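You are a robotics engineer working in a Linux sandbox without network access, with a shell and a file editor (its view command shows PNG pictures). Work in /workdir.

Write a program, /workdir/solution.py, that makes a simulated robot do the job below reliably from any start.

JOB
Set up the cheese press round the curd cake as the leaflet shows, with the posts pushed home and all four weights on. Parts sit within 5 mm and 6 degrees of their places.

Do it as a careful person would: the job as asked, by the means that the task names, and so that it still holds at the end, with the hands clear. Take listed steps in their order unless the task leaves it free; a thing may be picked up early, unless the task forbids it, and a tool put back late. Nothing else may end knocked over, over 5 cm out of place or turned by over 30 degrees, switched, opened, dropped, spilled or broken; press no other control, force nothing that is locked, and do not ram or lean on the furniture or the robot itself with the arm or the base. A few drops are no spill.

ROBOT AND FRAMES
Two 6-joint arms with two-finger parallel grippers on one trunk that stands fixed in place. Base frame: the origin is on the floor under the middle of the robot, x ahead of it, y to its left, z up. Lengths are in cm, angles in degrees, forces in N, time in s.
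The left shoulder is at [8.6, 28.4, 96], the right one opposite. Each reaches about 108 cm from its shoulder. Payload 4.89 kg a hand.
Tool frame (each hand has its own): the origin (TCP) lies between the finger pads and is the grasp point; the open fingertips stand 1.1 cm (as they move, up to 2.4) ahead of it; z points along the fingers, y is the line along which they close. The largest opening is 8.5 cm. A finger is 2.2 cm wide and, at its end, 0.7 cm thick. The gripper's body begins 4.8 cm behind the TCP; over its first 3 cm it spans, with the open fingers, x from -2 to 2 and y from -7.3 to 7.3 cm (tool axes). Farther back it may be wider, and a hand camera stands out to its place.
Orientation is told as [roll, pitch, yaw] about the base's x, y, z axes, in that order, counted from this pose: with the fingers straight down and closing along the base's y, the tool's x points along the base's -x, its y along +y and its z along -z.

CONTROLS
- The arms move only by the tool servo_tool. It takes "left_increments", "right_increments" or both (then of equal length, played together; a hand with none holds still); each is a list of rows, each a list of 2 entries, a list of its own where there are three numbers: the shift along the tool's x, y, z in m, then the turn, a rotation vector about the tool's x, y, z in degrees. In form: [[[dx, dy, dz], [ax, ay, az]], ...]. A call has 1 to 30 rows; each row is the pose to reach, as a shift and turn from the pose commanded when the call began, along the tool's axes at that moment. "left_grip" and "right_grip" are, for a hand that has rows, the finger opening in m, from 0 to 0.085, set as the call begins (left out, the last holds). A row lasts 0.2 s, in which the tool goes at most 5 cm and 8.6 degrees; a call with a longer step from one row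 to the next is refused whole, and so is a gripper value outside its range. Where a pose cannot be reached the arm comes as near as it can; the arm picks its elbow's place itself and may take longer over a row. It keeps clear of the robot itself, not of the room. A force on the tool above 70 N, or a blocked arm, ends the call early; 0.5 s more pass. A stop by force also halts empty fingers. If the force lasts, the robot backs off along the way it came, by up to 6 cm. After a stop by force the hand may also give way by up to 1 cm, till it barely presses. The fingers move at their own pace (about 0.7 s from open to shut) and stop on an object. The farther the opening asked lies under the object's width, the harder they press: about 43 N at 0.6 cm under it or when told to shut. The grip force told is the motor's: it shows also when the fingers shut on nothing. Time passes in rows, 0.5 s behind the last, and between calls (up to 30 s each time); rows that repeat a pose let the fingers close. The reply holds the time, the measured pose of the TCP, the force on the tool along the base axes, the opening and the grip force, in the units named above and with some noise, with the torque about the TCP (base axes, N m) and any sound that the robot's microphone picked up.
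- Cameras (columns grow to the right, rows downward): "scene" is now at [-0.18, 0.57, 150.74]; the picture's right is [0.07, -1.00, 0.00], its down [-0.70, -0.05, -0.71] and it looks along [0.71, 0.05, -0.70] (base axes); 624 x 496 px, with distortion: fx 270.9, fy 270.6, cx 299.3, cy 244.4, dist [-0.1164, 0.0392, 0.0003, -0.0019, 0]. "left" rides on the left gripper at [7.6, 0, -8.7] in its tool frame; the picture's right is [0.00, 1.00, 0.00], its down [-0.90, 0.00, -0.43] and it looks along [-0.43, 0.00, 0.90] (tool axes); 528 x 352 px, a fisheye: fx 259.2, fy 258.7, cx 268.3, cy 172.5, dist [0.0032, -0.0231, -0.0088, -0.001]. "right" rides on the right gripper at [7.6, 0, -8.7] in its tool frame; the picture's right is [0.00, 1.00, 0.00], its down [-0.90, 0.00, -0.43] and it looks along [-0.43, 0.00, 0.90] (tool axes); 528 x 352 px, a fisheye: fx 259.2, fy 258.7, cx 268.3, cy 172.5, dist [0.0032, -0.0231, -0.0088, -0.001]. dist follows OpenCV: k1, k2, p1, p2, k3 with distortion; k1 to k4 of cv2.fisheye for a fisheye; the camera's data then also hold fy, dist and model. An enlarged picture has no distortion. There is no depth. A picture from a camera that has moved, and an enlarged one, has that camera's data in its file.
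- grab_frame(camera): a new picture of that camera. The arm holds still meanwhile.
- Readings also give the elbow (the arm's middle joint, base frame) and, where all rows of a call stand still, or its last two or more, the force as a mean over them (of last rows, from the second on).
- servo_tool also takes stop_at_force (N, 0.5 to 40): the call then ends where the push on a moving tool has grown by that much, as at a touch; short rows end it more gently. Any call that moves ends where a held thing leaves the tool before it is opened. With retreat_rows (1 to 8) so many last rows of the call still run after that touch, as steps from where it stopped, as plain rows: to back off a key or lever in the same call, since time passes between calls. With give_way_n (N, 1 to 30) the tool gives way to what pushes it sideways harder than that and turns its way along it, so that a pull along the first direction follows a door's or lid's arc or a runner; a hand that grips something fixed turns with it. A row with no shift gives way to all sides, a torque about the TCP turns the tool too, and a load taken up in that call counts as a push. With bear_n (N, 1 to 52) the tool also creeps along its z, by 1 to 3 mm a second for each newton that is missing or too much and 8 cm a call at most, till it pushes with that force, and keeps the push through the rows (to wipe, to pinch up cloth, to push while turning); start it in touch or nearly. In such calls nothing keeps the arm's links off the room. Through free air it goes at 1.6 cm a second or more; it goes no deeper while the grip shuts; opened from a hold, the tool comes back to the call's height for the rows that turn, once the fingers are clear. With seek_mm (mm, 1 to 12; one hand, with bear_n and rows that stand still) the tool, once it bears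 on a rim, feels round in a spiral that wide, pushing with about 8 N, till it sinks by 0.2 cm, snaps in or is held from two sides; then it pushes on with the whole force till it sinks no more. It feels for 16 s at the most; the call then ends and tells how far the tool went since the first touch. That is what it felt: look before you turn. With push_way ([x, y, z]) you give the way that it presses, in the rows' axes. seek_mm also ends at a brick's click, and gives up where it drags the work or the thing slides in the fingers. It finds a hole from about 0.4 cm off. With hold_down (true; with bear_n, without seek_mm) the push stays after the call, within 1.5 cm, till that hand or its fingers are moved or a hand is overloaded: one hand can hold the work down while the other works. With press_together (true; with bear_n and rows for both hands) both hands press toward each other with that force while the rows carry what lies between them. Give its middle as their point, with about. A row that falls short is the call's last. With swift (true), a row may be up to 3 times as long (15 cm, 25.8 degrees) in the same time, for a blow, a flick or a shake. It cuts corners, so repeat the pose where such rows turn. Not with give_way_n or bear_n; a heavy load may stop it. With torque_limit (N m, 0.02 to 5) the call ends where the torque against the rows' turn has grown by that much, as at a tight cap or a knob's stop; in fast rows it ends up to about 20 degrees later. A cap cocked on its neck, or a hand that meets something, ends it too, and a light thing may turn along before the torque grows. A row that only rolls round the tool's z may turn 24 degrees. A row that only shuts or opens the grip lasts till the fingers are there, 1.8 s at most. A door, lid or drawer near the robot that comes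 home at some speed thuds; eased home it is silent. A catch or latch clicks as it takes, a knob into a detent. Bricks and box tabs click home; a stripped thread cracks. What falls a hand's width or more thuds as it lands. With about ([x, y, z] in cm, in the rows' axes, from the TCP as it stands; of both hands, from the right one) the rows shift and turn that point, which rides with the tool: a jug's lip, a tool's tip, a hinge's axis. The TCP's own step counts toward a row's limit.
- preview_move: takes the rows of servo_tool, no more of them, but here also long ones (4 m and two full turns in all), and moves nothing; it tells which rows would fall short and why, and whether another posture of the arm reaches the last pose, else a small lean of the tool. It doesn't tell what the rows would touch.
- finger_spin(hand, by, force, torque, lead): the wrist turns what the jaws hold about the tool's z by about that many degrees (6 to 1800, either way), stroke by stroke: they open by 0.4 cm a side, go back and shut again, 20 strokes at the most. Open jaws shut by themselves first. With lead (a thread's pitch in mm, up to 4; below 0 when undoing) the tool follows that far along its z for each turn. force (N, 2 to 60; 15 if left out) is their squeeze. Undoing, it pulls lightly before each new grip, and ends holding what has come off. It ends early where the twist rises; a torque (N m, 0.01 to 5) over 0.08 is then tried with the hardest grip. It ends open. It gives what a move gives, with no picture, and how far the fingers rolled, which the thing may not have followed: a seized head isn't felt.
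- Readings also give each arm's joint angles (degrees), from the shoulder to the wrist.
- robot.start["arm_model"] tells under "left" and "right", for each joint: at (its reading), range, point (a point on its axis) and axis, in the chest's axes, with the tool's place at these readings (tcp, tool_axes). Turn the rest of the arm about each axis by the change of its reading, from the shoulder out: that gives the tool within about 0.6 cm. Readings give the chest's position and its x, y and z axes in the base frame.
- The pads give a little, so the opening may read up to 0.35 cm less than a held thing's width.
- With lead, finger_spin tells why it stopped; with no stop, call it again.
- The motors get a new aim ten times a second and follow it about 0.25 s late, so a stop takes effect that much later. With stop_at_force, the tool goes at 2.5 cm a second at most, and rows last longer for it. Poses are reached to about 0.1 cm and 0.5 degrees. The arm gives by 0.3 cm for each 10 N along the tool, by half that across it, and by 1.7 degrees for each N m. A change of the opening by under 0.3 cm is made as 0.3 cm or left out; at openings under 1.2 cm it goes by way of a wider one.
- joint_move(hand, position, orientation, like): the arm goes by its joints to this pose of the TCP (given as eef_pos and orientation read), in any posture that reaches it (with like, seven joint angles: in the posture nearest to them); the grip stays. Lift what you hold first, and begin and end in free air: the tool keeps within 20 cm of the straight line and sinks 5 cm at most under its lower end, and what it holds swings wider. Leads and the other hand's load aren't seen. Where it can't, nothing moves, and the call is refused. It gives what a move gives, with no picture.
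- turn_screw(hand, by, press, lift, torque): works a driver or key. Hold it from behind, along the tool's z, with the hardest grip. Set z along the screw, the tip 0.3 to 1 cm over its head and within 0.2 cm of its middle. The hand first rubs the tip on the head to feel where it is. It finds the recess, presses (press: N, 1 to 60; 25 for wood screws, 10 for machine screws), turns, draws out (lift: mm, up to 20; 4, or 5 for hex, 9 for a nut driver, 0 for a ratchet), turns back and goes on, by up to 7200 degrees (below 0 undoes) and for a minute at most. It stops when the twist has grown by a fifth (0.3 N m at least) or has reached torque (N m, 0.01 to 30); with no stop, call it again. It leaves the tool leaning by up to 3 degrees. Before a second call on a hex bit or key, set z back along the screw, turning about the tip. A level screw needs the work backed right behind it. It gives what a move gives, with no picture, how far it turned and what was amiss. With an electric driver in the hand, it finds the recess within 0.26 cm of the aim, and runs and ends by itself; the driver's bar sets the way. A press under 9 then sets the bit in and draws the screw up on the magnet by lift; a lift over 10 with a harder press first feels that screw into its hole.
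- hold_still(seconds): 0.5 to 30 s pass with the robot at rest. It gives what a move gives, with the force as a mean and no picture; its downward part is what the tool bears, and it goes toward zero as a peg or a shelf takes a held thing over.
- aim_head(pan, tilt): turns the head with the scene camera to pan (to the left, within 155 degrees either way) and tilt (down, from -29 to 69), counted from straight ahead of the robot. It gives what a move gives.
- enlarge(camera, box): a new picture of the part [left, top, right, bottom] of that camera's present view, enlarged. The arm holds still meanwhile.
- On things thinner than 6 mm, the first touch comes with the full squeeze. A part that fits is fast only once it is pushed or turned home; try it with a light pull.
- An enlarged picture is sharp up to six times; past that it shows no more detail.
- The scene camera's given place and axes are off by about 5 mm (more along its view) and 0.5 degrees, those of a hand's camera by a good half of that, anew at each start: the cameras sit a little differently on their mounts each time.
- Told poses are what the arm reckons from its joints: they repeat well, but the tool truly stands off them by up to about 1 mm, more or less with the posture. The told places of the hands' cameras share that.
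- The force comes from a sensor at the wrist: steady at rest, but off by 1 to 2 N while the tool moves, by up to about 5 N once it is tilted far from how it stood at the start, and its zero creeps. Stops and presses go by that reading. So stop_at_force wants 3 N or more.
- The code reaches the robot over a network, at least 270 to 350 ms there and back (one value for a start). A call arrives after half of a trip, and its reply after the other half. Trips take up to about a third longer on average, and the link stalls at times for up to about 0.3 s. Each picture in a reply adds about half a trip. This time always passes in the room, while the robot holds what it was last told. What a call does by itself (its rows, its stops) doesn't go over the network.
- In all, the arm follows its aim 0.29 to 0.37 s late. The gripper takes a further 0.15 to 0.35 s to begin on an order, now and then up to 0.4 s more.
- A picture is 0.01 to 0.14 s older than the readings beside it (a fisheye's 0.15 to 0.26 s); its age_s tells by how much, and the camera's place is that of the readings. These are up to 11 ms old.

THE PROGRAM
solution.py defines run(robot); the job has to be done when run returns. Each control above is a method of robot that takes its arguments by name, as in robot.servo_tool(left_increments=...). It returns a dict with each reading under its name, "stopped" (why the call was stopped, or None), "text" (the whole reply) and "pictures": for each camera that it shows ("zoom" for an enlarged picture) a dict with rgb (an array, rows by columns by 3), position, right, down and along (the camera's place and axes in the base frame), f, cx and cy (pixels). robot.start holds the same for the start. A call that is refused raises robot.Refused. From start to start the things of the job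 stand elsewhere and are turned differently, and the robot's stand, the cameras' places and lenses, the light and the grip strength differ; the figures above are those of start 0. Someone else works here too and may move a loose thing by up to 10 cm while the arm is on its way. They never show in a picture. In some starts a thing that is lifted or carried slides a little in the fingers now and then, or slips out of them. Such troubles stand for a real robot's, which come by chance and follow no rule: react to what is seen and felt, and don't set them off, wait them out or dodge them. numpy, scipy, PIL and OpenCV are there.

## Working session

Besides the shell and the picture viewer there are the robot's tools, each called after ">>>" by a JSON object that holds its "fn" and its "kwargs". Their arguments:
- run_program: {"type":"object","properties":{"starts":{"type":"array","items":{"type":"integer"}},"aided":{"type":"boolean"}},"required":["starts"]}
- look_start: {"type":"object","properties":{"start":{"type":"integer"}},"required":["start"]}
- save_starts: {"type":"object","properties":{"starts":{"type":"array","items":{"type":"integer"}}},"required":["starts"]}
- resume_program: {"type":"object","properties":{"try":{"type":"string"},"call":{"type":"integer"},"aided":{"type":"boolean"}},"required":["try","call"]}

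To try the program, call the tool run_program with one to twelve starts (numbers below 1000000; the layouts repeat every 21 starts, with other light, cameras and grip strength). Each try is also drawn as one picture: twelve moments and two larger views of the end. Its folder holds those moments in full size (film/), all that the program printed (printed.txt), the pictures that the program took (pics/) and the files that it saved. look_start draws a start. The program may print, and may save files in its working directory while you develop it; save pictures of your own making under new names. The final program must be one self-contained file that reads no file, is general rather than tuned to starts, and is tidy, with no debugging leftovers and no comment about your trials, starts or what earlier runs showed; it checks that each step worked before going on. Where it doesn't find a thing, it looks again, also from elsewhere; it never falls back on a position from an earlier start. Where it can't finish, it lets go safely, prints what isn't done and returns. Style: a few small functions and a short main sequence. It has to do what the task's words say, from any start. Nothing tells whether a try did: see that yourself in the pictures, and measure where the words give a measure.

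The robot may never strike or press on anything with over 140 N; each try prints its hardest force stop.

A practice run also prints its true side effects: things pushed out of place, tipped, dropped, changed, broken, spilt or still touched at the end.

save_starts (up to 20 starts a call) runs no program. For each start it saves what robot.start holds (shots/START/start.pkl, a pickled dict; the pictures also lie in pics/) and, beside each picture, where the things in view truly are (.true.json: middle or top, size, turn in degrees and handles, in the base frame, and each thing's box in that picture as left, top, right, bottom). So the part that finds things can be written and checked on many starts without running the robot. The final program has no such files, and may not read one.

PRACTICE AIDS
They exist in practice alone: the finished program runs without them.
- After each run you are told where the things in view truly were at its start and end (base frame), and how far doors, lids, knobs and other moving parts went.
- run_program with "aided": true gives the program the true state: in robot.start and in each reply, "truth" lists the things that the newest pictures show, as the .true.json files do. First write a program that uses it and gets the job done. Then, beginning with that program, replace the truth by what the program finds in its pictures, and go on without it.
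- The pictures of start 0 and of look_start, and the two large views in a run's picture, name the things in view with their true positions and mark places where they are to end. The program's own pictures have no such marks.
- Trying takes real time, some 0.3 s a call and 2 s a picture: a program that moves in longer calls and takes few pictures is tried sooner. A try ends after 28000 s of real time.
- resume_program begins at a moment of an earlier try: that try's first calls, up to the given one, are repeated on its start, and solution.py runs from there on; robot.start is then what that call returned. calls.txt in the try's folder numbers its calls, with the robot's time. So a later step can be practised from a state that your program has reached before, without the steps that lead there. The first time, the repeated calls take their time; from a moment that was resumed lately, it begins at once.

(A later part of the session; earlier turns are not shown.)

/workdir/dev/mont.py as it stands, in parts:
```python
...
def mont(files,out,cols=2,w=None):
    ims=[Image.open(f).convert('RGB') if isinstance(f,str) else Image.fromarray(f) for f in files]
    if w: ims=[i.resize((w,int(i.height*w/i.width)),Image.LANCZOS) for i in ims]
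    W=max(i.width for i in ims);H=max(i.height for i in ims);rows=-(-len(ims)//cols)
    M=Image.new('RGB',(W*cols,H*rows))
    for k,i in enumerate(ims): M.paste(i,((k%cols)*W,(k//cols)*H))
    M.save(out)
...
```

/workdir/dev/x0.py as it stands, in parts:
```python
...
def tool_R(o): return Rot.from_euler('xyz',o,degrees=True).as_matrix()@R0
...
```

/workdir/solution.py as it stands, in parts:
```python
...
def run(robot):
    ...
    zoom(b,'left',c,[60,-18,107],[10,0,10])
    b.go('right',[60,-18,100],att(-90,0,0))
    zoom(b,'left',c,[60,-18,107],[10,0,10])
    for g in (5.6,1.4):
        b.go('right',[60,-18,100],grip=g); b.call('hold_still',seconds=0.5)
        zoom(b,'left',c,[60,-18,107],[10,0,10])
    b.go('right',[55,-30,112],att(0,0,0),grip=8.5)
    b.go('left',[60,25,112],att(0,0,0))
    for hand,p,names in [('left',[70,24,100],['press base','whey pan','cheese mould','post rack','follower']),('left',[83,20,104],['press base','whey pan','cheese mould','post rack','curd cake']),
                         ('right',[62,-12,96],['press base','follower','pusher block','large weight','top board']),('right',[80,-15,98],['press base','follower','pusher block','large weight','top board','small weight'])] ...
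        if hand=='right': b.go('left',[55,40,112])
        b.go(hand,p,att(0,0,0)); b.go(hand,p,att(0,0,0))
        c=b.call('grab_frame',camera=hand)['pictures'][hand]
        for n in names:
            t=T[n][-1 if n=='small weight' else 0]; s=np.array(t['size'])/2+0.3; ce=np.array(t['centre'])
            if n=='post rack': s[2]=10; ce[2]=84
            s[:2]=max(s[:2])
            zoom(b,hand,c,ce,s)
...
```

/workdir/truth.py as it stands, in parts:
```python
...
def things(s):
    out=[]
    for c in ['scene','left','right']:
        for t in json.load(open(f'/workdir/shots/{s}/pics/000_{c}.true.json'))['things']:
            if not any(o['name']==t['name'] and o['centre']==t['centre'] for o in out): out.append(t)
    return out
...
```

View /workdir/pics/a.png

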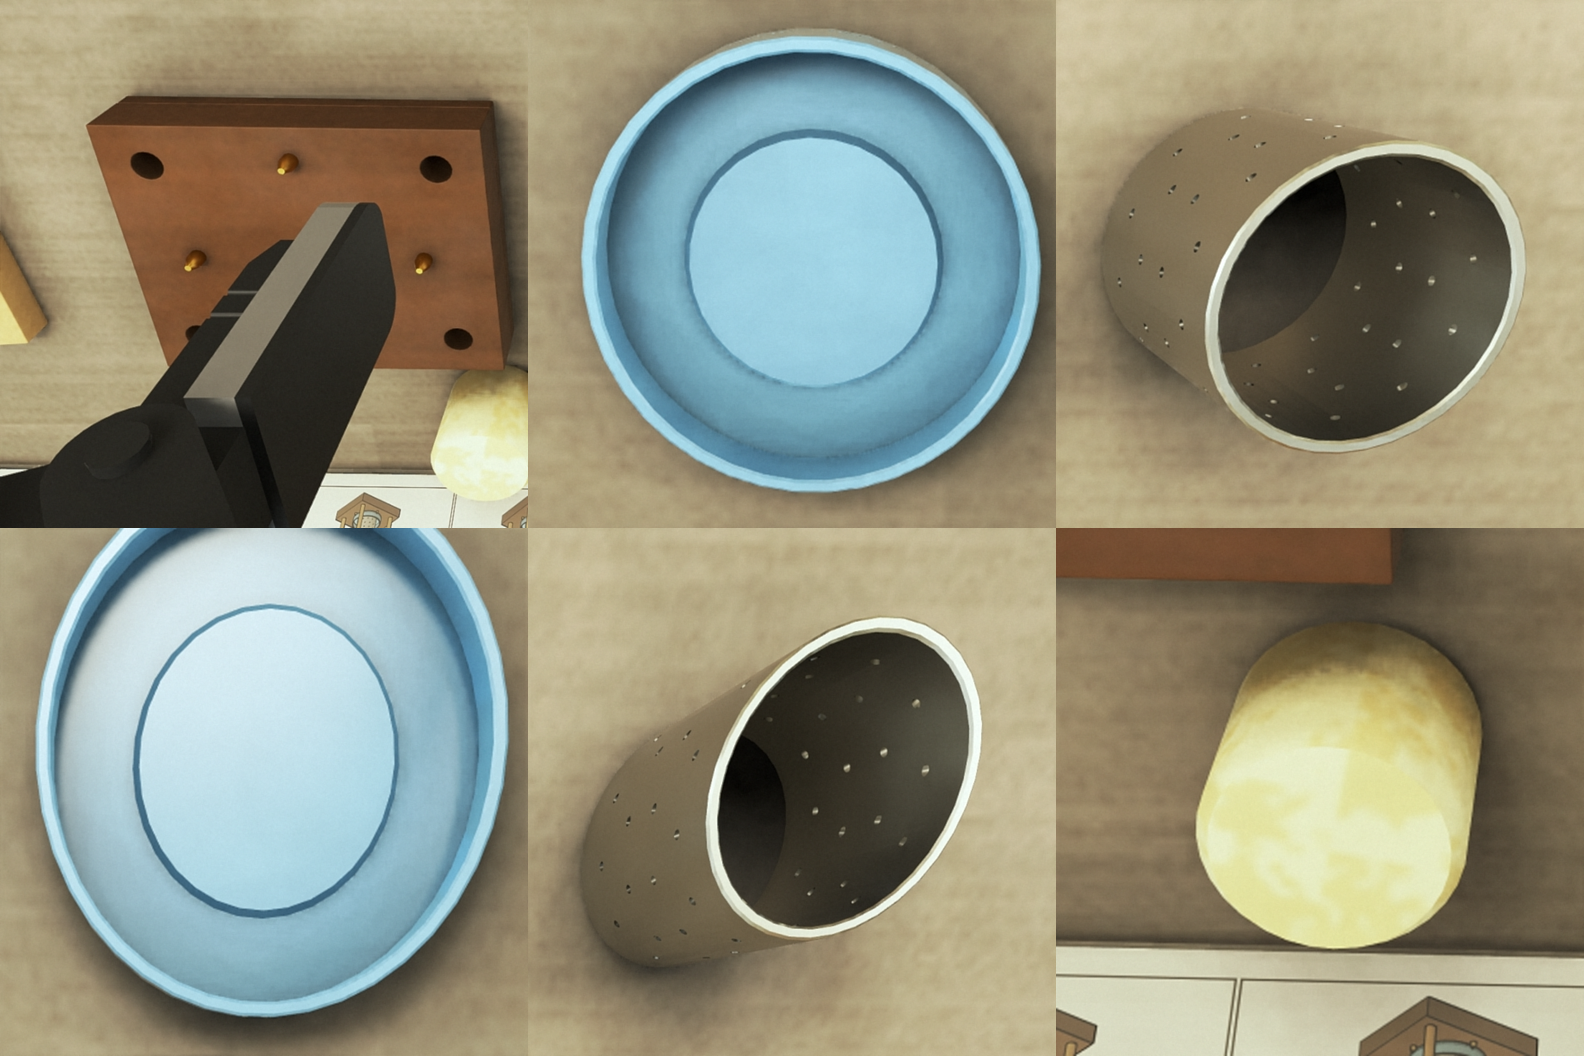

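View /workdir/pics/b.png

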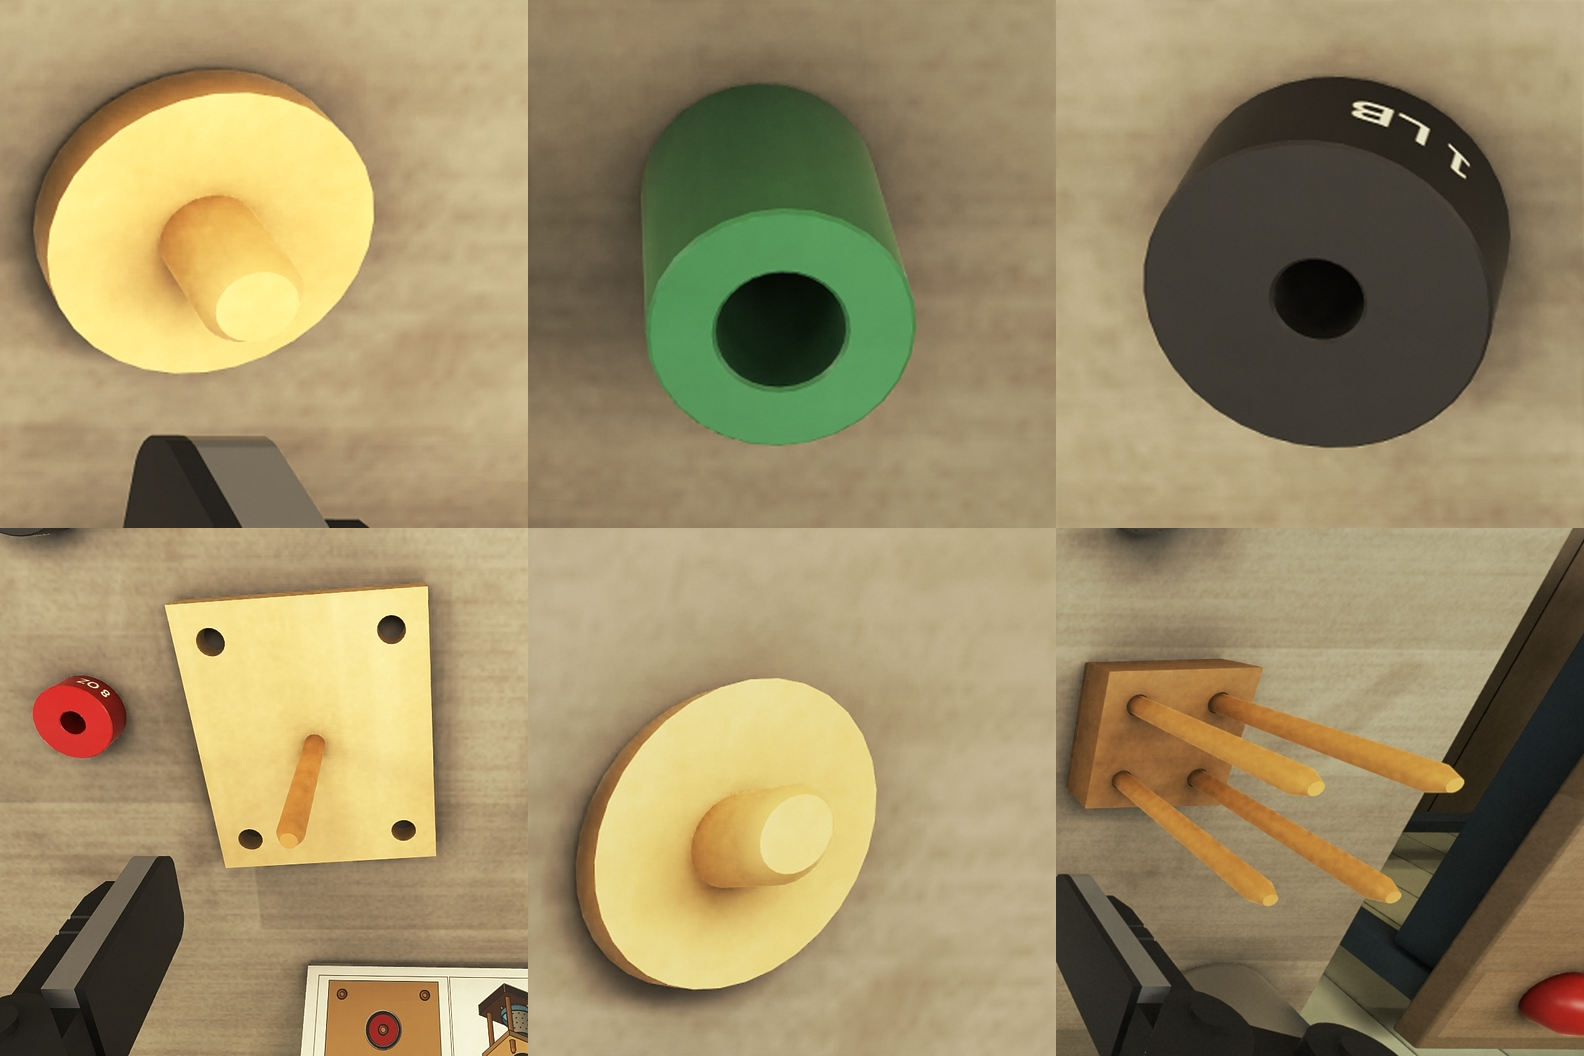

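View /workdir/pics/c.png

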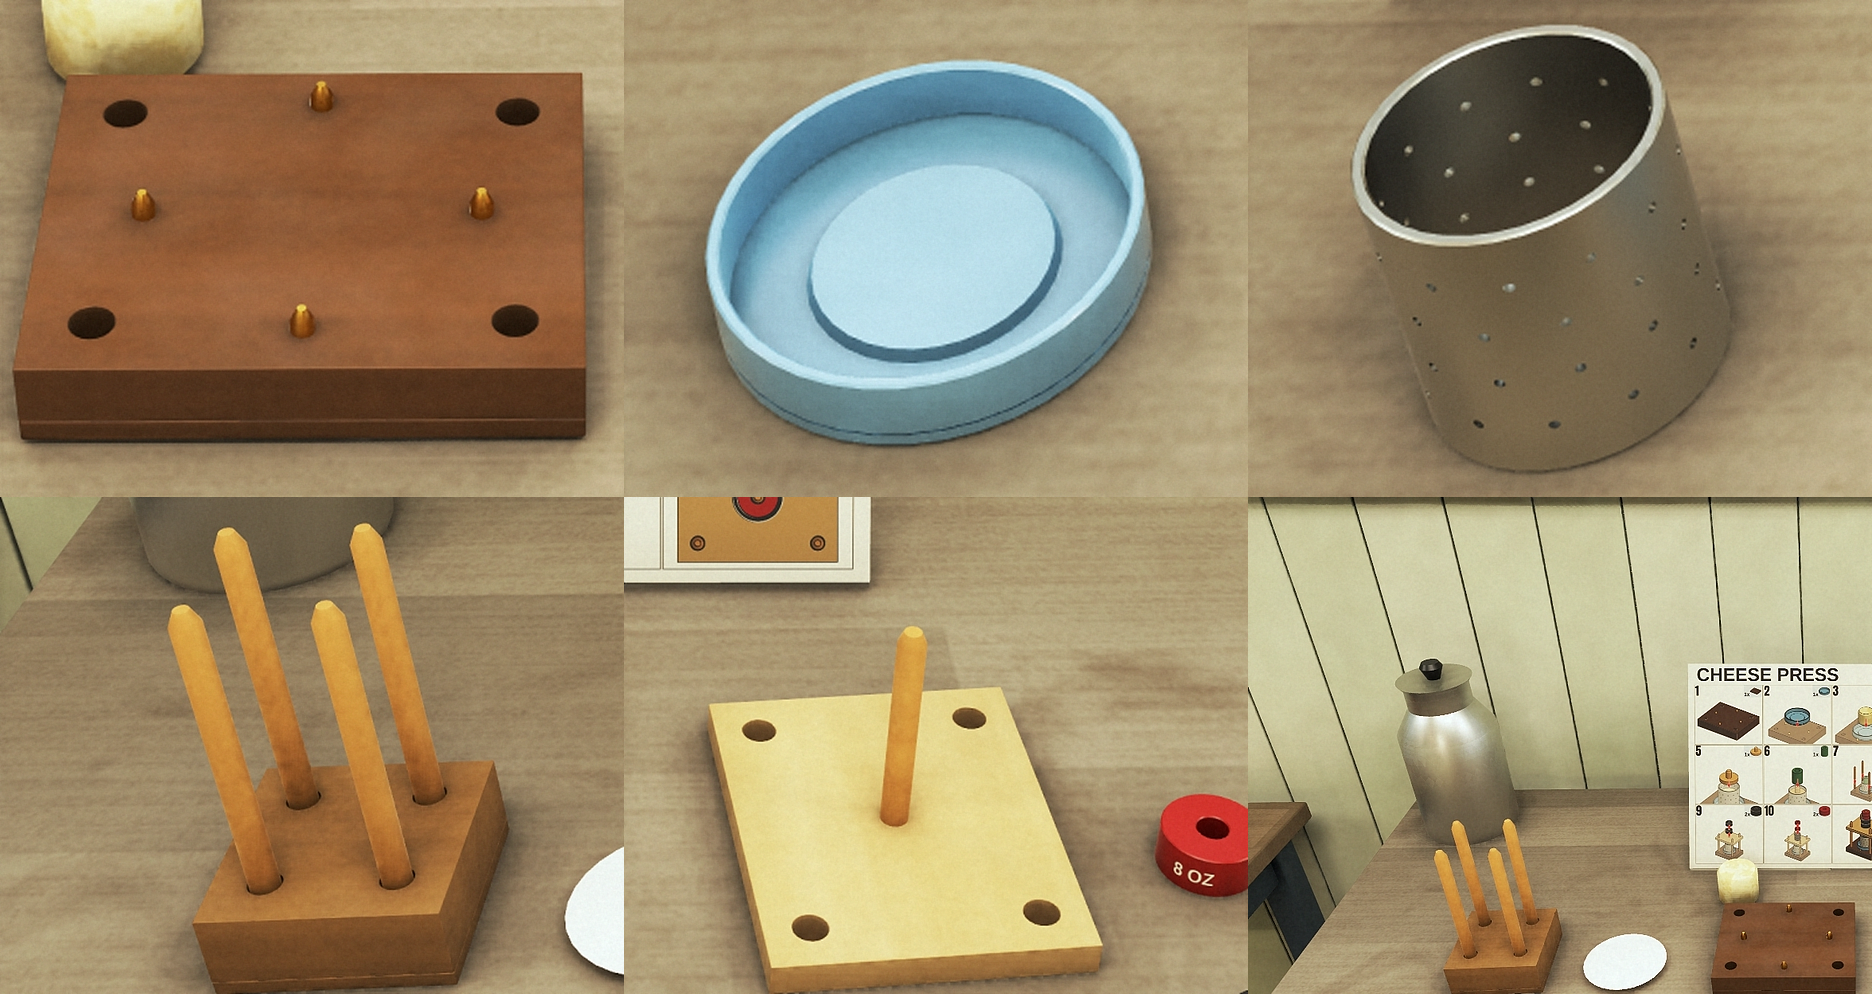

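```bash
cd /workdir; cat > dev/chk.py <<'E'
import pickle,numpy as np,sys
sys.path.insert(0,'dev')
from x0 import *
np.set_printoptions(precision=3,suppress=True)
log=pickle.load(open('runs/005_start1/log.pkl','rb'))
last={}
for name,kw,r,p in log:
    if 'left_eef_pos' in r: last=r
    if name=='grab_frame' and kw['camera']!='scene':
        h=kw['camera'];c=p[h];R=tool_R(last[h+'_orientation'])
        A=np.array([c['right'],c['down'],c['along']])@R
        print(h,R.T@(c['position']-np.array(last[h+'_eef_pos'])),A[0],A[2])
for s in range(8):
    st=pickle.load(open(f'shots/{s}/start.pkl','rb'))
    for h in('left','right'):
        c=st['pictures'][h];R=tool_R(st[h+'_orientation'])
        A=np.array([c['right'],c['down'],c['along']])@R
        print(s,h,R.T@(c['position']-np.array(st[h+'_eef_pos'])),A[0],A[2],c['f'],c['rgb'].shape, st['pictures']['scene']['f'],st['pictures']['scene']['rgb'].shape)
print(log[20][2]['truth'][0])
E
python3 dev/chk.py
```

```text
left [ 7.632 -0.073 -8.745] [ 0.001  1.    -0.001] [-0.431  0.001  0.902]
left [ 7.695  0.127 -8.707] [-0.     1.     0.001] [-0.431 -0.001  0.902]
left [ 7.715  0.084 -8.677] [-0.  1. -0.] [-0.431  0.     0.903]
right [ 7.535  0.053 -8.61 ] [0.001 1.    0.   ] [-0.43   0.     0.903]
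right [ 7.49   0.049 -8.65 ] [0.001 1.    0.   ] [-0.429  0.     0.903]
0 left [ 7.79  0.08 -8.73] [ 0.  1. -0.] [-0.429  0.     0.903] 259.2 (352, 528, 3) 270.9 (496, 624, 3)
0 right [ 7.59   0.152 -8.59 ] [0.001 1.    0.001] [-0.429 -0.     0.903] 259.2 (352, 528, 3) 270.9 (496, 624, 3)
1 left [ 7.705  0.105 -8.696] [0.001 1.    0.001] [-0.43  -0.001  0.903] 259.2 (352, 528, 3) 305.8 (496, 624, 3)
1 right [ 7.54   0.077 -8.62 ] [0.001 1.    0.   ] [-0.43  -0.     0.903] 259.2 (352, 528, 3) 305.8 (496, 624, 3)
2 left [ 7.78  -0.096 -8.73 ] [ 0.002  1.    -0.001] [-0.428  0.002  0.904] 259.2 (352, 528, 3) 372.5 (496, 624, 3)
2 right [ 7.74  0.12 -8.6 ] [ 0.002  1.    -0.001] [-0.429  0.002  0.903] 259.2 (352, 528, 3) 372.5 (496, 624, 3)
3 left [ 7.625  0.13  -8.677] [-0.001  1.     0.   ] [-0.429 -0.001  0.903] 259.2 (352, 528, 3) 279.8 (496, 624, 3)
3 right [ 7.53 -0.01 -8.65] [-0.001  1.     0.   ] [-0.428 -0.001  0.904] 259.2 (352, 528, 3) 279.8 (496, 624, 3)
4 left [ 7.61   0.155 -8.71 ] [ 0.001  1.    -0.   ] [-0.431  0.     0.902] 259.2 (352, 528, 3) 267.8 (496, 624, 3)
4 right [ 7.48 -0.01 -8.61] [ 0.     1.    -0.001] [-0.431  0.001  0.902] 259.2 (352, 528, 3) 267.8 (496, 624, 3)
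5 left [ 7.545 -0.11  -8.707] [-0.  1.  0.] [-0.432 -0.001  0.902] 259.2 (352, 528, 3) 279.1 (496, 624, 3)
5 right [ 7.71 -0.07 -8.64] [-0.001  1.     0.   ] [-0.432 -0.     0.902] 259.2 (352, 528, 3) 279.1 (496, 624, 3)
6 left [ 7.71 -0.06 -8.68] [-0.001  1.    -0.   ] [-0.431 -0.     0.902] 259.2 (352, 528, 3) 347.4 (496, 624, 3)
6 right [ 7.71  0.07 -8.64] [-0.002  1.     0.001] [-0.43  -0.002  0.903] 259.2 (352, 528, 3) 347.4 (496, 624, 3)
7 left [ 7.705  0.145 -8.717] [0.    1.    0.001] [-0.429 -0.     0.903] 259.2 (352, 528, 3) 283.7 (496, 624, 3)
7 right [ 7.49  0.08 -8.6 ] [-0.001  1.     0.002] [-0.429 -0.002  0.903] 259.2 (352, 528, 3) 283.7 (496, 624, 3)
{'name': 'press base', 'centre': [87.1, 6.3, 76.0], 'size': [17.6, 14.4, 4.1], 'yaw': 89.0, 'tilt': 0, 'foot_top_z': [74.0, 78.1]}
```

```bash
mkdir -p /workdir/src; cd /workdir; cat > src/1_parts.py <<'E'
"""Sets up the cheese press as its leaflet shows. Lengths are in cm, angles in degrees."""
import itertools

import cv2
import numpy as np
from scipy.spatial.transform import Rotation

UP = np.array([0.0, 0.0, 1.0])


class Trouble(Exception):
    """A step did not go as planned."""


# ---------------------------------------------------------------- poses

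def pose(position, rotation=np.eye(3)):
    T = np.eye(4)
    T[:3, :3], T[:3, 3] = rotation, position
    return T


def turn(axes, angles):
    return Rotation.from_euler(axes, angles, degrees=True).as_matrix()


def apply(T, points):
    return np.asarray(points) @ T[:3, :3].T + T[:3, 3]


def shifted(T, shift):
    return pose(T[:3, 3] + shift, T[:3, :3])


def heading(T):
    return np.degrees(np.arctan2(T[1, 0], T[0, 0]))


def lean(T):
    return np.degrees(np.arccos(np.clip(T[2, 2], -1, 1)))


def wrap(angle, period=360.0):
    return (angle + period / 2) % period - period / 2


def unit(v):
    return v / (np.linalg.norm(v, axis=-1, keepdims=True) + 1e-12)


def circle(radius, z, count=48, centre=(0, 0)):
    a = np.linspace(0, 2 * np.pi, count, endpoint=False)
    return np.c_[centre[0] + radius * np.cos(a), centre[1] + radius * np.sin(a), np.full(count, z)]


# ---------------------------------------------------------------- the parts

class Shape:
    """A turned profile of (radius, height) corners and/or a plate with four holes.

    The origin lies under the middle. The profile runs outward, up and back inward.
    """
    CELL = 0.025

    def __init__(self, colour, profile=(), plate=None, holes=None):
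        self.colour, self.plate = colour, plate
        self.profile = np.array(profile, float).reshape(-1, 2)
        self.holes = [] if holes is None else [(i * holes[0], j * holes[1]) for i in (-1, 1) for j in (-1, 1)]
        self.bore = holes[2] if holes else 0
        self.radius, self.height = self.profile.max(0) if profile else (0, plate[2])
        self.extent = np.hypot(*plate[:2]) if plate else self.radius
        section = np.zeros((int(self.height / self.CELL) + 5, int(self.radius / self.CELL) + 3), np.uint8)
        if profile:
            cv2.fillPoly(section, [np.round(self.profile / self.CELL + [0, 1]).astype(np.int32)], 1)
        self.section = cv2.erode(section, np.ones((3, 3), np.uint8)) > 0

    def contains(self, points):
        row = np.clip(points[..., 2] / self.CELL + 1.5, 0, len(self.section) - 1).astype(int)
        col = np.minimum(np.hypot(points[..., 0], points[..., 1]) / self.CELL, self.section.shape[1] - 1)
        inside = self.section[row, col.astype(int)]
        if self.plate:
            half = np.array(self.plate) * [1, 1, 0.5]
            inside |= (np.abs(points - half * UP) < half - 0.03).all(-1)
        return inside

    def edges(self, eye):
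        """Points and tangents of the outlines and creases that face the eye (own frame)."""
        found = []

        def line(a, b):
            count = int(np.clip(np.linalg.norm(b - a) / 0.35, 2, 30))
            steps = (np.arange(count)[:, None] + 0.5) / count
            found.append((a + steps * (b - a), np.tile(unit(b - a), (count, 1))))

        sides = np.roll(self.profile, -1, 0) - self.profile
        normals = unit(np.c_[sides[:, 1], -sides[:, 0]])
        for k, (r, z) in enumerate(self.profile):
            if r == 0:
                continue
            points = circle(r, z, 64 if r > 1.5 else 24)
            out = unit(points * [1, 1, 0])
            faces = [((n[0] * out + n[1] * UP) * (eye - points)).sum(1) > 0 for n in (normals[k - 1], normals[k])]
            crease = normals[k - 1] @ normals[k] < 0.6
            keep = (faces[0] != faces[1]) | (faces[0] & crease)
            found.append((points[keep], np.cross(UP, out)[keep]))
            if normals[k, 0] > 0.2 and np.linalg.norm(sides[k]) > 0.5:
                cosine = (r - normals[k, 1] / normals[k, 0] * (eye[2] - z)) / np.hypot(*eye[:2])
                for sign in (-1, 1) if abs(cosine) < 1 else ():
                    a = np.arctan2(eye[1], eye[0]) + sign * np.arccos(cosine)
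                    line(*[np.array([p[0] * np.cos(a), p[0] * np.sin(a), p[1]])
                           for p in (self.profile[k], self.profile[k] + sides[k])])
        if self.plate:
            corners = np.array([[1, 1, 1], [-1, 1, 1], [-1, -1, 1], [1, -1, 1]]) * self.plate
            for a, b in zip(corners, np.roll(corners, -1, 0)):
                line(a, b)
                line(a * [1, 1, 0], b * [1, 1, 0])
            for hole in self.holes:
                points = circle(self.bore, self.plate[2], 24, hole)
                found.append((points, np.cross(UP, unit(points - points.mean(0)))))
        return np.vstack([f[0] for f in found]), np.vstack([f[1] for f in found])


def tube(bore, radius, height):
    return [(bore, 0), (radius, 0), (radius, height), (bore, height)]


SHAPES = {
    "base": Shape("brown", plate=(8.8, 7.2, 3.0), holes=(6.6, 5.0, 0.74)),
    "pan": Shape("blue", [(0, 0), (5, 0), (5, 2), (4.7, 2), (4.7, 0.3), (2.95, 0.3), (2.8, 0.7), (0, 0.7)]),
    "curd": Shape("cream", [(0, 0), (2.3, 0), (2.8, 0.5), (2.8, 4.5), (2.3, 5), (0, 5)]),
    "mould": Shape("dark", tube(3.1, 3.35, 7.5)),
    "follower": Shape("yellow", [(0, 0), (2.95, 0), (2.95, 1), (0.8, 1), (0.8, 3.2), (0.6, 3.6), (0, 3.6)]),
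    "block": Shape("green", tube(0.95, 2, 5)),
    "post": Shape("orange", [(0, 0), (0.4, 0), (0.7, 0.8), (0.7, 18.4), (0.35, 19.2), (0, 19.2)]),
    "board": Shape("yellow", [(0, 1), (0.6, 1), (0.6, 11.6), (0.35, 12.2), (0, 12.2)],
                   plate=(8.8, 7.2, 1.2), holes=(6.6, 5.0, 0.85)),
    "large weight": Shape("dark", tube(0.75, 2.8, 2.75)),
    "small weight": Shape("red", tube(0.75, 2.3, 2.1)),
    "rack": Shape("orange", plate=(5.5, 5.5, 4.5), holes=(3.0, 3.0, 0.8)),
    "saucer": Shape("white", [(0, 0), (3.5, 0), (5.2, 0.7), (0, 0.7)]),
}


class Part:
    def __init__(self, kind, T):
        self.kind, self.shape, self.T = kind, SHAPES[kind], T

    @property
    def at(self):
        return self.T[:3, 3]

    def point(self, x=0.0, y=0.0, z=0.0):
        return apply(self.T, [x, y, z])

E
cat > src/2_view.py <<'E'

# ---------------------------------------------------------------- pictures and model fitting

class View:
    """A picture with its camera. `mount` is the camera's shared correction: turn (rad), shift."""

    def __init__(self, picture, mount, robot_balls):
        self.data, self.mount, self.robot_balls = picture, mount, robot_balls
        self.rgb = np.asarray(picture["rgb"])
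        self.told = pose(picture["position"], Rotation.from_matrix(
            np.c_[picture["right"], picture["down"], picture["along"]]).as_matrix())

    @property
    def T(self):
        return self.told @ pose(self.mount[3:], Rotation.from_rotvec(self.mount[:3]).as_matrix())

    @property
    def eye(self):
        return self.T[:3, 3]

    def project(self, points):
        c = self.data
        x, y, z = np.moveaxis(apply(np.linalg.inv(self.T), points), -1, 0)
        if c.get("model") == "fisheye":
            r = np.hypot(x, y) + 1e-9
            t = np.minimum(np.arctan2(r, z), 1.3)
            gain = t * np.polyval([*c["dist"][::-1], 1], t * t) / r
            x, y = x * gain, y * gain
        else:
            x, y = x / np.maximum(z, 1e-3), y / np.maximum(z, 1e-3)
            if c.get("model") == "radial":
                k1, k2, p1, p2, k3 = c["dist"]
                r2 = x * x + y * y
                gain = np.polyval([k3, k2, k1, 1], r2)
                x, y = (x * gain + 2 * p1 * x * y + p2 * (r2 + 2 * x * x),
                        y * gain + 2 * p2 * x * y + p1 * (r2 + 2 * y * y))
        return np.stack([c["f"] * x + c["cx"], c.get("fy", c["f"]) * y + c["cy"]], -1)

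    def covers(self, uv):
        height, width = self.rgb.shape[:2]
        inside = ((uv > 2) & (uv < [width - 3, height - 3])).all(-1)
        if self.data.get("model") == "fisheye":
            inside &= np.hypot(uv[..., 0] - self.data["cx"], uv[..., 1] - self.data["cy"]) < 0.95 * self.data["f"]
        return inside

    def pixels_per_cm(self, point):
        return np.linalg.norm(self.project(point + 0.1 * self.T[:3, 1]) - self.project(point)) * 10

    def sees(self, points, parts):
        """Which points are in the picture and hidden neither by the robot nor by these parts."""
        seen = self.covers(self.project(points))
        way, span = unit(self.eye - points), np.linalg.norm(self.eye - points, axis=1)
        centres, radii = self.robot_balls[:, :3] - self.eye, self.robot_balls[:, 3]
        along = -way @ centres.T
        off2 = (centres ** 2).sum(1) - along ** 2
        seen &= ~((off2 < radii ** 2) & (along > radii) & (along - radii < span[:, None])).any(1)
        for part in parts:
            size = np.hypot(part.shape.extent, part.shape.height / 2)
            to_middle = part.point(z=part.shape.height / 2) - points
            mid = (to_middle * way).sum(1)
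            near = seen & (mid > -size) & ((to_middle ** 2).sum(1) - mid ** 2 < size ** 2)
            steps = np.clip(mid[near, None] + np.arange(-size, size, 0.15), 0.1, span[near, None])
            rays = points[near, None] + steps[..., None] * way[near, None]
            seen[near] = ~part.shape.contains(apply(np.linalg.inv(part.T), rays)).any(1)
        return seen

    def outline(self, part, others=()):
        """The part's visible edge points, their tangents and their normals in the picture."""
        points, tangents = part.shape.edges(apply(np.linalg.inv(part.T), self.eye))
        points, tangents = apply(part.T, points), tangents @ part.T[:3, :3].T
        seen = self.sees(points, {part, *others})
        points, tangents = points[seen], tangents[seen]
        along = unit(self.project(points + 0.05 * tangents) - self.project(points))
        return points, along[:, ::-1] * [1, -1]


def sample(image, uv):
    flat = uv.reshape(-1, uv.shape[-2], 2).astype(np.float32)
    values = cv2.remap(image, flat, None, cv2.INTER_LINEAR, borderMode=cv2.BORDER_REPLICATE)
    return values.reshape(uv.shape[:-1] + image.shape[2:])


def edge_offsets(view, points, normals, reach):
    """How far (px) along each normal the likeliest edge within reach (cm) lies, and its weight."""
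    scale = view.pixels_per_cm(points.mean(0))
    half = max(2.0, reach * scale)
    blur = max(0.7, 0.025 * scale)
    image = cv2.GaussianBlur(np.log(view.rgb.astype(np.float32) + 25), (0, 0), blur)
    steps = np.linspace(-half - 1, half + 1, 41)
    lines = view.project(points)[:, None] + steps[:, None] * normals[:, None]
    profile = sum(sample(image, lines + side * blur * normals[:, None, ::-1] * [1, -1]) for side in (-1.5, 0, 1.5)) / 3
    slope = np.linalg.norm(np.gradient(profile, steps, axis=1), axis=2) * blur
    before, here, after = slope[:, :-2], slope[:, 1:-1], slope[:, 2:]
    strength = here / (here + 0.08) * ((here >= before) & (here > after))
    best = np.argmax(strength * np.exp(-(steps[1:-1] / half) ** 2), axis=1)
    a, b, c, weight = (v[np.arange(len(best)), best] for v in (before, here, after, strength))
    offset = steps[best + 1] + (steps[1] - steps[0]) * 0.5 * (a - c) / np.minimum(a - 2 * b + c, -1e-9)
    return offset, weight * (b > 0.025), scale


def edge_equations(view, part, others, reach):
    """Weighted linear equations for small moves of the part and of the camera's mount."""
    points, normals = view.outline(part, others)
    if len(points) < 8:
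        return None
    offset, weight, scale = edge_offsets(view, points, normals, reach)
    uv = view.project(points)
    gain = np.stack([((view.project(points + 0.01 * e) - uv) * normals).sum(1) for e in np.eye(3)], 1) * 100
    for_part = np.c_[np.cross(points - part.point(z=part.shape.height / 2), gain), gain]
    local, local_gain = apply(np.linalg.inv(view.T), points), gain @ view.T[:3, :3]
    for_mount = -np.c_[np.cross(local, local_gain), local_gain]
    noise = np.hypot(0.5, 0.3 * reach * scale)
    return for_part / noise, for_mount / noise, offset / noise, weight


def fit(freedoms, views, others=(), reaches=(0.5, 0.3, 0.2, 0.12, 0.12), mounts=()):
    """Moves parts, and the given camera mounts, until their edges lie on those in the views.

    freedoms maps each part to how far it may go: (lean, turn, shift along the table, up).
    """
    parts = list(freedoms)
    spread = np.concatenate(
        [[*np.radians([f[0], f[0], f[1] * bool(p.shape.plate)]), f[2], f[2], f[3]] for p, f in freedoms.items()]
        + [[0.008] * 3 + [0.4] * 3] * len(mounts))
    moved = np.zeros(len(spread))
    for reach in reaches:
        rows, offsets, weights = [np.zeros((0, len(spread)))], [[]], [[]]
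        for view, (k, part) in itertools.product(views, enumerate(parts)):
            equations = edge_equations(view, part, [*parts, *others], reach)
            if equations:
                block = np.zeros((len(equations[2]), len(spread)))
                block[:, 6 * k:6 * k + 6] = equations[0]
                for m, mount in enumerate(mounts, len(parts)):
                    block[:, 6 * m:6 * m + 6] = equations[1] * (mount is view.mount)
                rows.append(block * spread), offsets.append(equations[2]), weights.append(equations[3])
        A, b, w = np.vstack(rows), np.concatenate(offsets), np.concatenate(weights)
        step = np.zeros(len(spread))
        for _ in range(6):
            Aw = A.T * (0.3 * w / (1 + (A @ step - b) ** 2))
            step = np.linalg.solve(Aw @ A + np.eye(len(spread)), Aw @ b - moved)
        moved += step
        moves = (step * spread).reshape(-1, 6)
        for part, move in zip(parts, moves):
            middle = part.point(z=part.shape.height / 2)
            part.T = pose(middle + move[3:], Rotation.from_rotvec(move[:3]).as_matrix()) @ shifted(part.T, -middle)
        for mount, move in zip(mounts, moves[len(parts):]):
            mount += move


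def support(view, part, others=(), reach=0.1):
    """The share of the part's visible edges that the picture bears out, and how many are visible."""
    points, normals = view.outline(part, others)
    if len(points) < 8:
        return 0.0, 0
    offset, weight, scale = edge_offsets(view, points, normals, 2 * reach)
    return np.mean((weight > 0) & (np.abs(offset) < max(1.0, reach * scale))), len(points)

E
cat > dev/viz.py <<'E'
import cv2,numpy as np
def overlay(S,view,parts,others=(),up=1):
    im=np.ascontiguousarray(view.rgb).copy()
    if up!=1: im=cv2.resize(im,None,fx=up,fy=up,interpolation=cv2.INTER_CUBIC)
    for p in parts:
        pts,n=view.outline(p,[*parts,*others])
        if len(pts)==0: continue
        for u in (view.project(pts)+0.5)*up-0.5:
            cv2.circle(im,tuple(np.round(u*16).astype(int)),16,(255,0,255),-1,cv2.LINE_AA,4)
    return im
E
cat > dev/dims.py <<'E'
import pickle,sys,numpy as np,types
sys.path.insert(0,'dev')
from viz import overlay; from mont import mont
import x0
np.set_printoptions(precision=3,suppress=True,linewidth=150)
S=types.ModuleType('S'); exec(open('src/1_parts.py').read()+open('src/2_view.py').read(),S.__dict__)
log=pickle.load(open('runs/005_start1/log.pkl','rb'))
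NM={'press base':'base','whey pan':'pan','curd cake':'curd','cheese mould':'mould','pusher block':'block','top board':'board','press post':'post','post rack':'rack','curd saucer':'saucer'}
sys.path.insert(0,'.'); from truth import things
parts=[S.Part(NM.get(t['name'],t['name']),S.pose([*t['centre'][:2],t['foot_top_z'][0]],S.turn('z',t['yaw']))) for t in things(1)]
mounts={k:np.zeros(6) for k in('left','right','scene')}
views=[];last=None
useTCP=len(sys.argv)>1
for i,(name,kw,r,p) in enumerate(log):
    if 'left_eef_pos' in r: last=r
    if name=='enlarge' and i>16:
        h=kw['camera'];balls=np.zeros((0,4)); pic=dict(p['zoom'])
        if h!='scene':
            T=S.pose(last[h+'_eef_pos'],x0.tool_R(last[h+'_orientation']))
            b=[[0,s*(5+max(0,-z-2)*.3),z,1.7+max(0,-z-2)*.3] for s in(-1,1) for z in np.arange(-8,1,.5)]
            b=np.array(b);balls=np.c_[S.apply(T,b[:,:3]),b[:,3]]
            if useTCP: pic['position']=S.apply(T,[7.6,0,-8.65])
        v=S.View(pic,mounts[h],balls);v.h=h;views.append(v)
views=views[:-1]
P0={p:p.T.copy() for p in parts}
S.fit({p:(0,0,0,0) for p in parts},views,reaches=(1,.7,.5,.3),mounts=list(mounts.values()))
S.fit({p:(0,.3,.03,0) for p in parts},views,reaches=(.2,.15,.1,.1),mounts=list(mounts.values()))
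for k,m in mounts.items(): print(k,np.degrees(m[:3]),m[3:])
for p in parts: print(p.kind,p.at-P0[p][:3,3],S.heading(p.T))
pickle.dump(([(p.kind,p.T) for p in parts],[(v.data,v.mount,v.robot_balls,v.h) for v in views]),open('dev/cal.pkl','wb'))
ims=[overlay(S,v,parts) for v in views]
mont([ims[i] for i in (1,2,9,11,12,15)],'pics/a.png',3)
mont([ims[i] for i in (21,22,25,24,28,30)],'pics/b.png',3,w=528)
E
time python3 dev/dims.py
```

```text
left [ 0.315  0.433 -0.032] [-0.392  0.308  0.361]
right [ 0.138  0.027 -0.267] [ 0.096  0.065 -0.029]
scene [-0.247  0.047 -0.147] [ 0.376 -0.412  0.38 ]
base [ 0.04  -0.018  0.   ] 89.10859160217653
pan [-0.043  0.06   0.   ] 12.0
curd [0.017 0.059 0.   ] 77.0
mould [-0.015  0.047  0.   ] 103.0
follower [ 0.003 -0.027  0.   ] -92.99999999999999
block [-0.032 -0.033  0.   ] 2.0
board [ 0.078 -0.01   0.   ] 3.873290255412648
large weight [-0.011 -0.051  0.   ] 57.0
large weight [-0.012  0.024  0.   ] -98.00000000000001
small weight [-0.013 -0.004  0.   ] 127.00000000000001
small weight [-0.035 -0.021  0.   ] 57.0
post [0.016 0.002 0.   ] -88.0
post [0.012 0.007 0.   ] -88.0
post [ 0.024 -0.017  0.   ] -88.0
post [ 0.019 -0.009  0.   ] -88.0
rack [-0.045 -0.007  0.   ] -88.0285055199383
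real	0m13.040s
user	0m13.681s
sys	0m0.365s
```

View /workdir/pics/a.png

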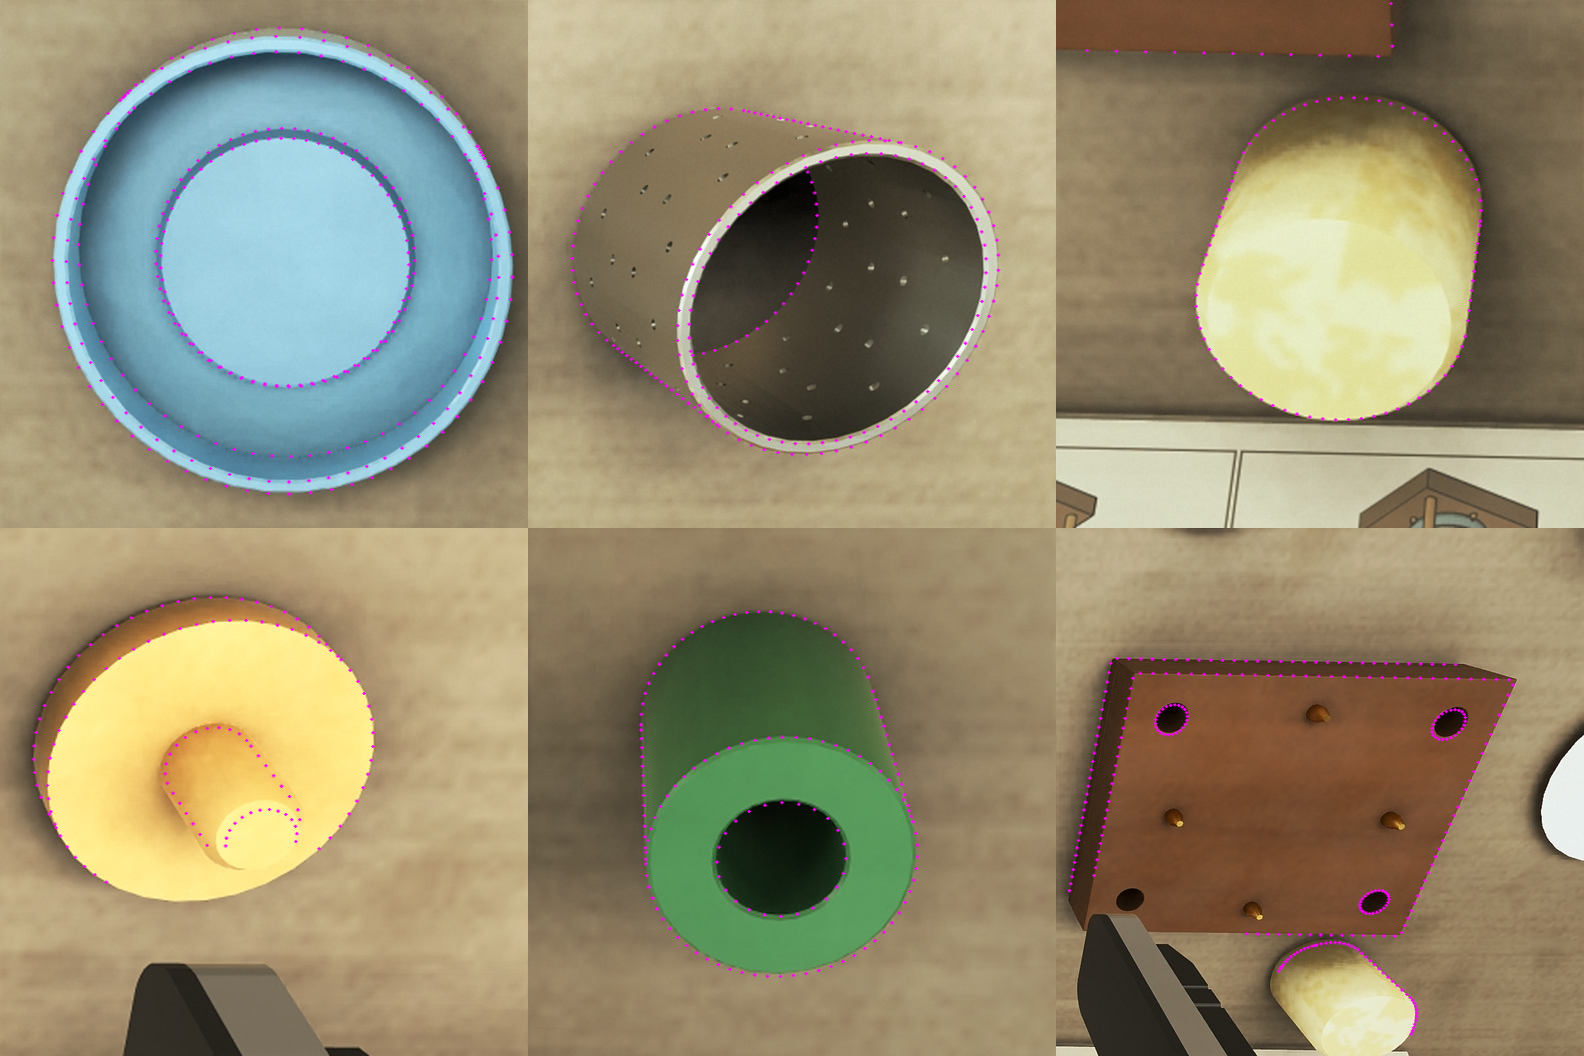

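```bash
cd /workdir; python3 dev/dims.py tcp | head -3; cat > dev/dims2.py <<'E'
import pickle,sys,numpy as np,types
np.set_printoptions(precision=3,suppress=True,linewidth=150)
S=types.ModuleType('S'); exec(open('src/1_parts.py').read()+open('src/2_view.py').read(),S.__dict__)
ps,vs=pickle.load(open('dev/cal.pkl','rb'))
parts=[S.Part(k,T) for k,T in ps]; views=[S.View(d,m,b) for d,m,b,h in vs]
tube=S.tube
defs={
'base':(lambda h,a,b,r:S.Shape('',plate=(8.8,7.2,h),holes=(a,b,r)),[3,6.6,5,.74]),
'pan':(lambda R,H,r,f,a,b,h:S.Shape('',[(0,0),(R,0),(R,H),(r,H),(r,f),(a,f),(b,h),(0,h)]),[5,2,4.7,.3,2.95,2.8,.7]),
'curd':(lambda R,c,d:S.Shape('',[(0,0),(R-c,0),(R,d),(R,5-d),(R-c,5),(0,5)]),[2.8,.5,.5]),
'mould':(lambda r,R,H:S.Shape('',tube(r,R,H)),[3.1,3.35,7.5]),
'follower':(lambda R,h,r,z,t:S.Shape('',[(0,0),(R,0),(R,h),(r,h),(r,z),(t,3.6),(0,3.6)]),[2.95,1,.85,3.2,.7]),
'block':(lambda r,R,H:S.Shape('',tube(r,R,H)),[.97,2,5]),
'post':(lambda r,z,t:S.Shape('',[(0,0),(.4,0),(r,.8),(r,z),(t,19.2),(0,19.2)]),[.7,18.4,.35]),
'board':(lambda h,a,b,rr,r,z,t:S.Shape('',[(0,1),(r,1),(r,z),(t,12.2),(0,12.2)],plate=(8.8,7.2,h),holes=(a,b,rr)),[1.2,6.6,5,.85,.6,11.6,.35]),
'large weight':(lambda r,R,H:S.Shape('',tube(r,R,H)),[.75,2.8,2.75]),
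'small weight':(lambda r,R,H:S.Shape('',tube(r,R,H)),[.75,2.3,2.1]),
'rack':(lambda h,r:S.Shape('',plate=(5.5,5.5,h),holes=(3,3,r)),[4.5,.8]),
}
for kind,(mk,x) in defs.items():
    mine=[p for p in parts if p.kind==kind]
    vv=[(v,p) for v in views for p in mine if len(v.outline(p,parts)[0])>40 and v.pixels_per_cm(p.at)>11]
    def score(x):
        tot=n=0
        for v,p in vv:
            p.shape=mk(*x); pts,nn=v.outline(p,parts)
            if len(pts)<8: continue
            o,w,sc=S.edge_offsets(v,pts,nn,.12); tot+=(w*np.exp(-(o/sc/.07)**2)).sum(); n+=len(pts)
        return tot/n
    x=np.array(x,float)
    for i in range(len(x)):
        ds=np.array([-.15,-.08,-.04,-.02,0,.02,.04,.08,.15]); sc=[score(x+d*np.eye(len(x))[i]) for d in ds]; x[i]+=ds[np.argmax(sc)]
    print(kind,len(vv),x,round(score(x),3),flush=True)
E
python3 dev/dims.py >/dev/null; time python3 dev/dims2.py
```

```text
left [ 0.41   0.411 -0.13 ] [-0.281  0.29   0.281]
right [ 0.145  0.084 -0.247] [0.113 0.148 0.047]
scene [-0.24  -0.015 -0.152] [ 0.493 -0.394  0.418]
base 6 [3.04 6.6  5.08 0.72] 0.631
pan 3 [5.   1.92 4.7  0.38 2.93 2.8  0.7 ] 0.663
curd 4 [2.8  0.48 0.46] 0.49
mould 3 [3.06 3.37 7.48] 0.58
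follower 4 [2.93 1.08 0.89 3.35 0.7 ] 0.537
block 3 [0.97 1.98 4.98] 0.628
post 8 [ 0.72 18.42  0.35] 0.595
board 4 [ 1.35  6.6   5.15  0.77  0.62 11.45  0.39] 0.555
large weight 4 [0.73 2.78 2.71] 0.712
small weight 4 [0.71 2.28 2.08] 0.674
rack 3 [4.48 0.8 ] 0.625
real	0m13.887s
user	0m12.559s
sys	0m1.471s
```

```bash
cd /workdir; cat > dev/dims3.py <<'E'
exec(open('dev/dims2.py').read().split("for kind,(mk,x)")[0])
for kind,x in (('base',[3,6.6,5.1,.74]),('board',[1.2,6.6,5.1,.8,.6,11.6,.35])):
    mk=defs[kind][0]; p=[p for p in parts if p.kind==kind][0]; T0=p.T.copy()
    for v in views:
        p.shape=mk(*x); p.T=T0.copy()
        if len(v.outline(p,parts)[0])<200 or v.pixels_per_cm(p.at)<11: continue
        p.shape.holes=[]
        S.fit({p:(1,1,.3,.3)},[v],parts,reaches=(.25,.15,.1,.1))
        res=[]
        for h in mk(*x).holes:
            c=np.array([*h,x[3]])
            for it in range(3):
                loc=S.circle(c[2],x[0],32,c[:2]); pts=S.apply(p.T,loc); out=S.unit(loc-[*c[:2],x[0]]); ow=out@p.T[:3,:3].T
                t=S.unit(v.project(pts+.05*np.cross([0,0,1],ow))-v.project(pts)); n=t[:,::-1]*[1,-1]
                o,w,sc=S.edge_offsets(v,pts,n,.2); g=((v.project(pts+.01*ow)-v.project(pts))*n).sum(1)*100
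                d=np.linalg.lstsq(np.c_[out[:,:2],np.ones(32)]*(w*g)[:,None],o*w,rcond=None)[0]; c=c+d
            res.append(c)
        res=np.array(res); print(kind,round(v.pixels_per_cm(p.at)),np.abs(res).ravel(), np.median(np.abs(res),0))
E
python3 dev/dims3.py
```

```text
base 19 [6.599 5.107 0.733 6.629 5.12  0.719 6.612 5.116 0.718 6.603 5.099 0.723] [6.608 5.112 0.721]
base 22 [6.612 5.106 0.72  6.617 5.113 0.726 6.614 5.111 0.72  6.61  5.113 0.725] [6.613 5.112 0.723]
base 18 [6.618 5.131 0.73  6.608 5.104 0.734 6.607 5.104 0.729 6.626 5.119 0.731] [6.613 5.112 0.73 ]
base 30 [6.582 5.115 0.721 6.591 5.073 0.726 6.601 5.134 0.721 6.599 5.057 0.725] [6.595 5.094 0.723]
board 16 [6.57  5.126 0.794 6.587 5.089 0.793 6.619 5.099 0.783 6.596 5.109 0.789] [6.591 5.104 0.791]
board 16 [6.591 5.135 0.796 6.563 5.119 0.796 6.583 5.103 0.784 6.63  5.11  0.79 ] [6.587 5.115 0.793]
board 22 [6.408 5.131 0.79  6.284 5.082 0.789 6.583 5.11  0.782 6.711 5.082 0.785] [6.495 5.096 0.787]
```

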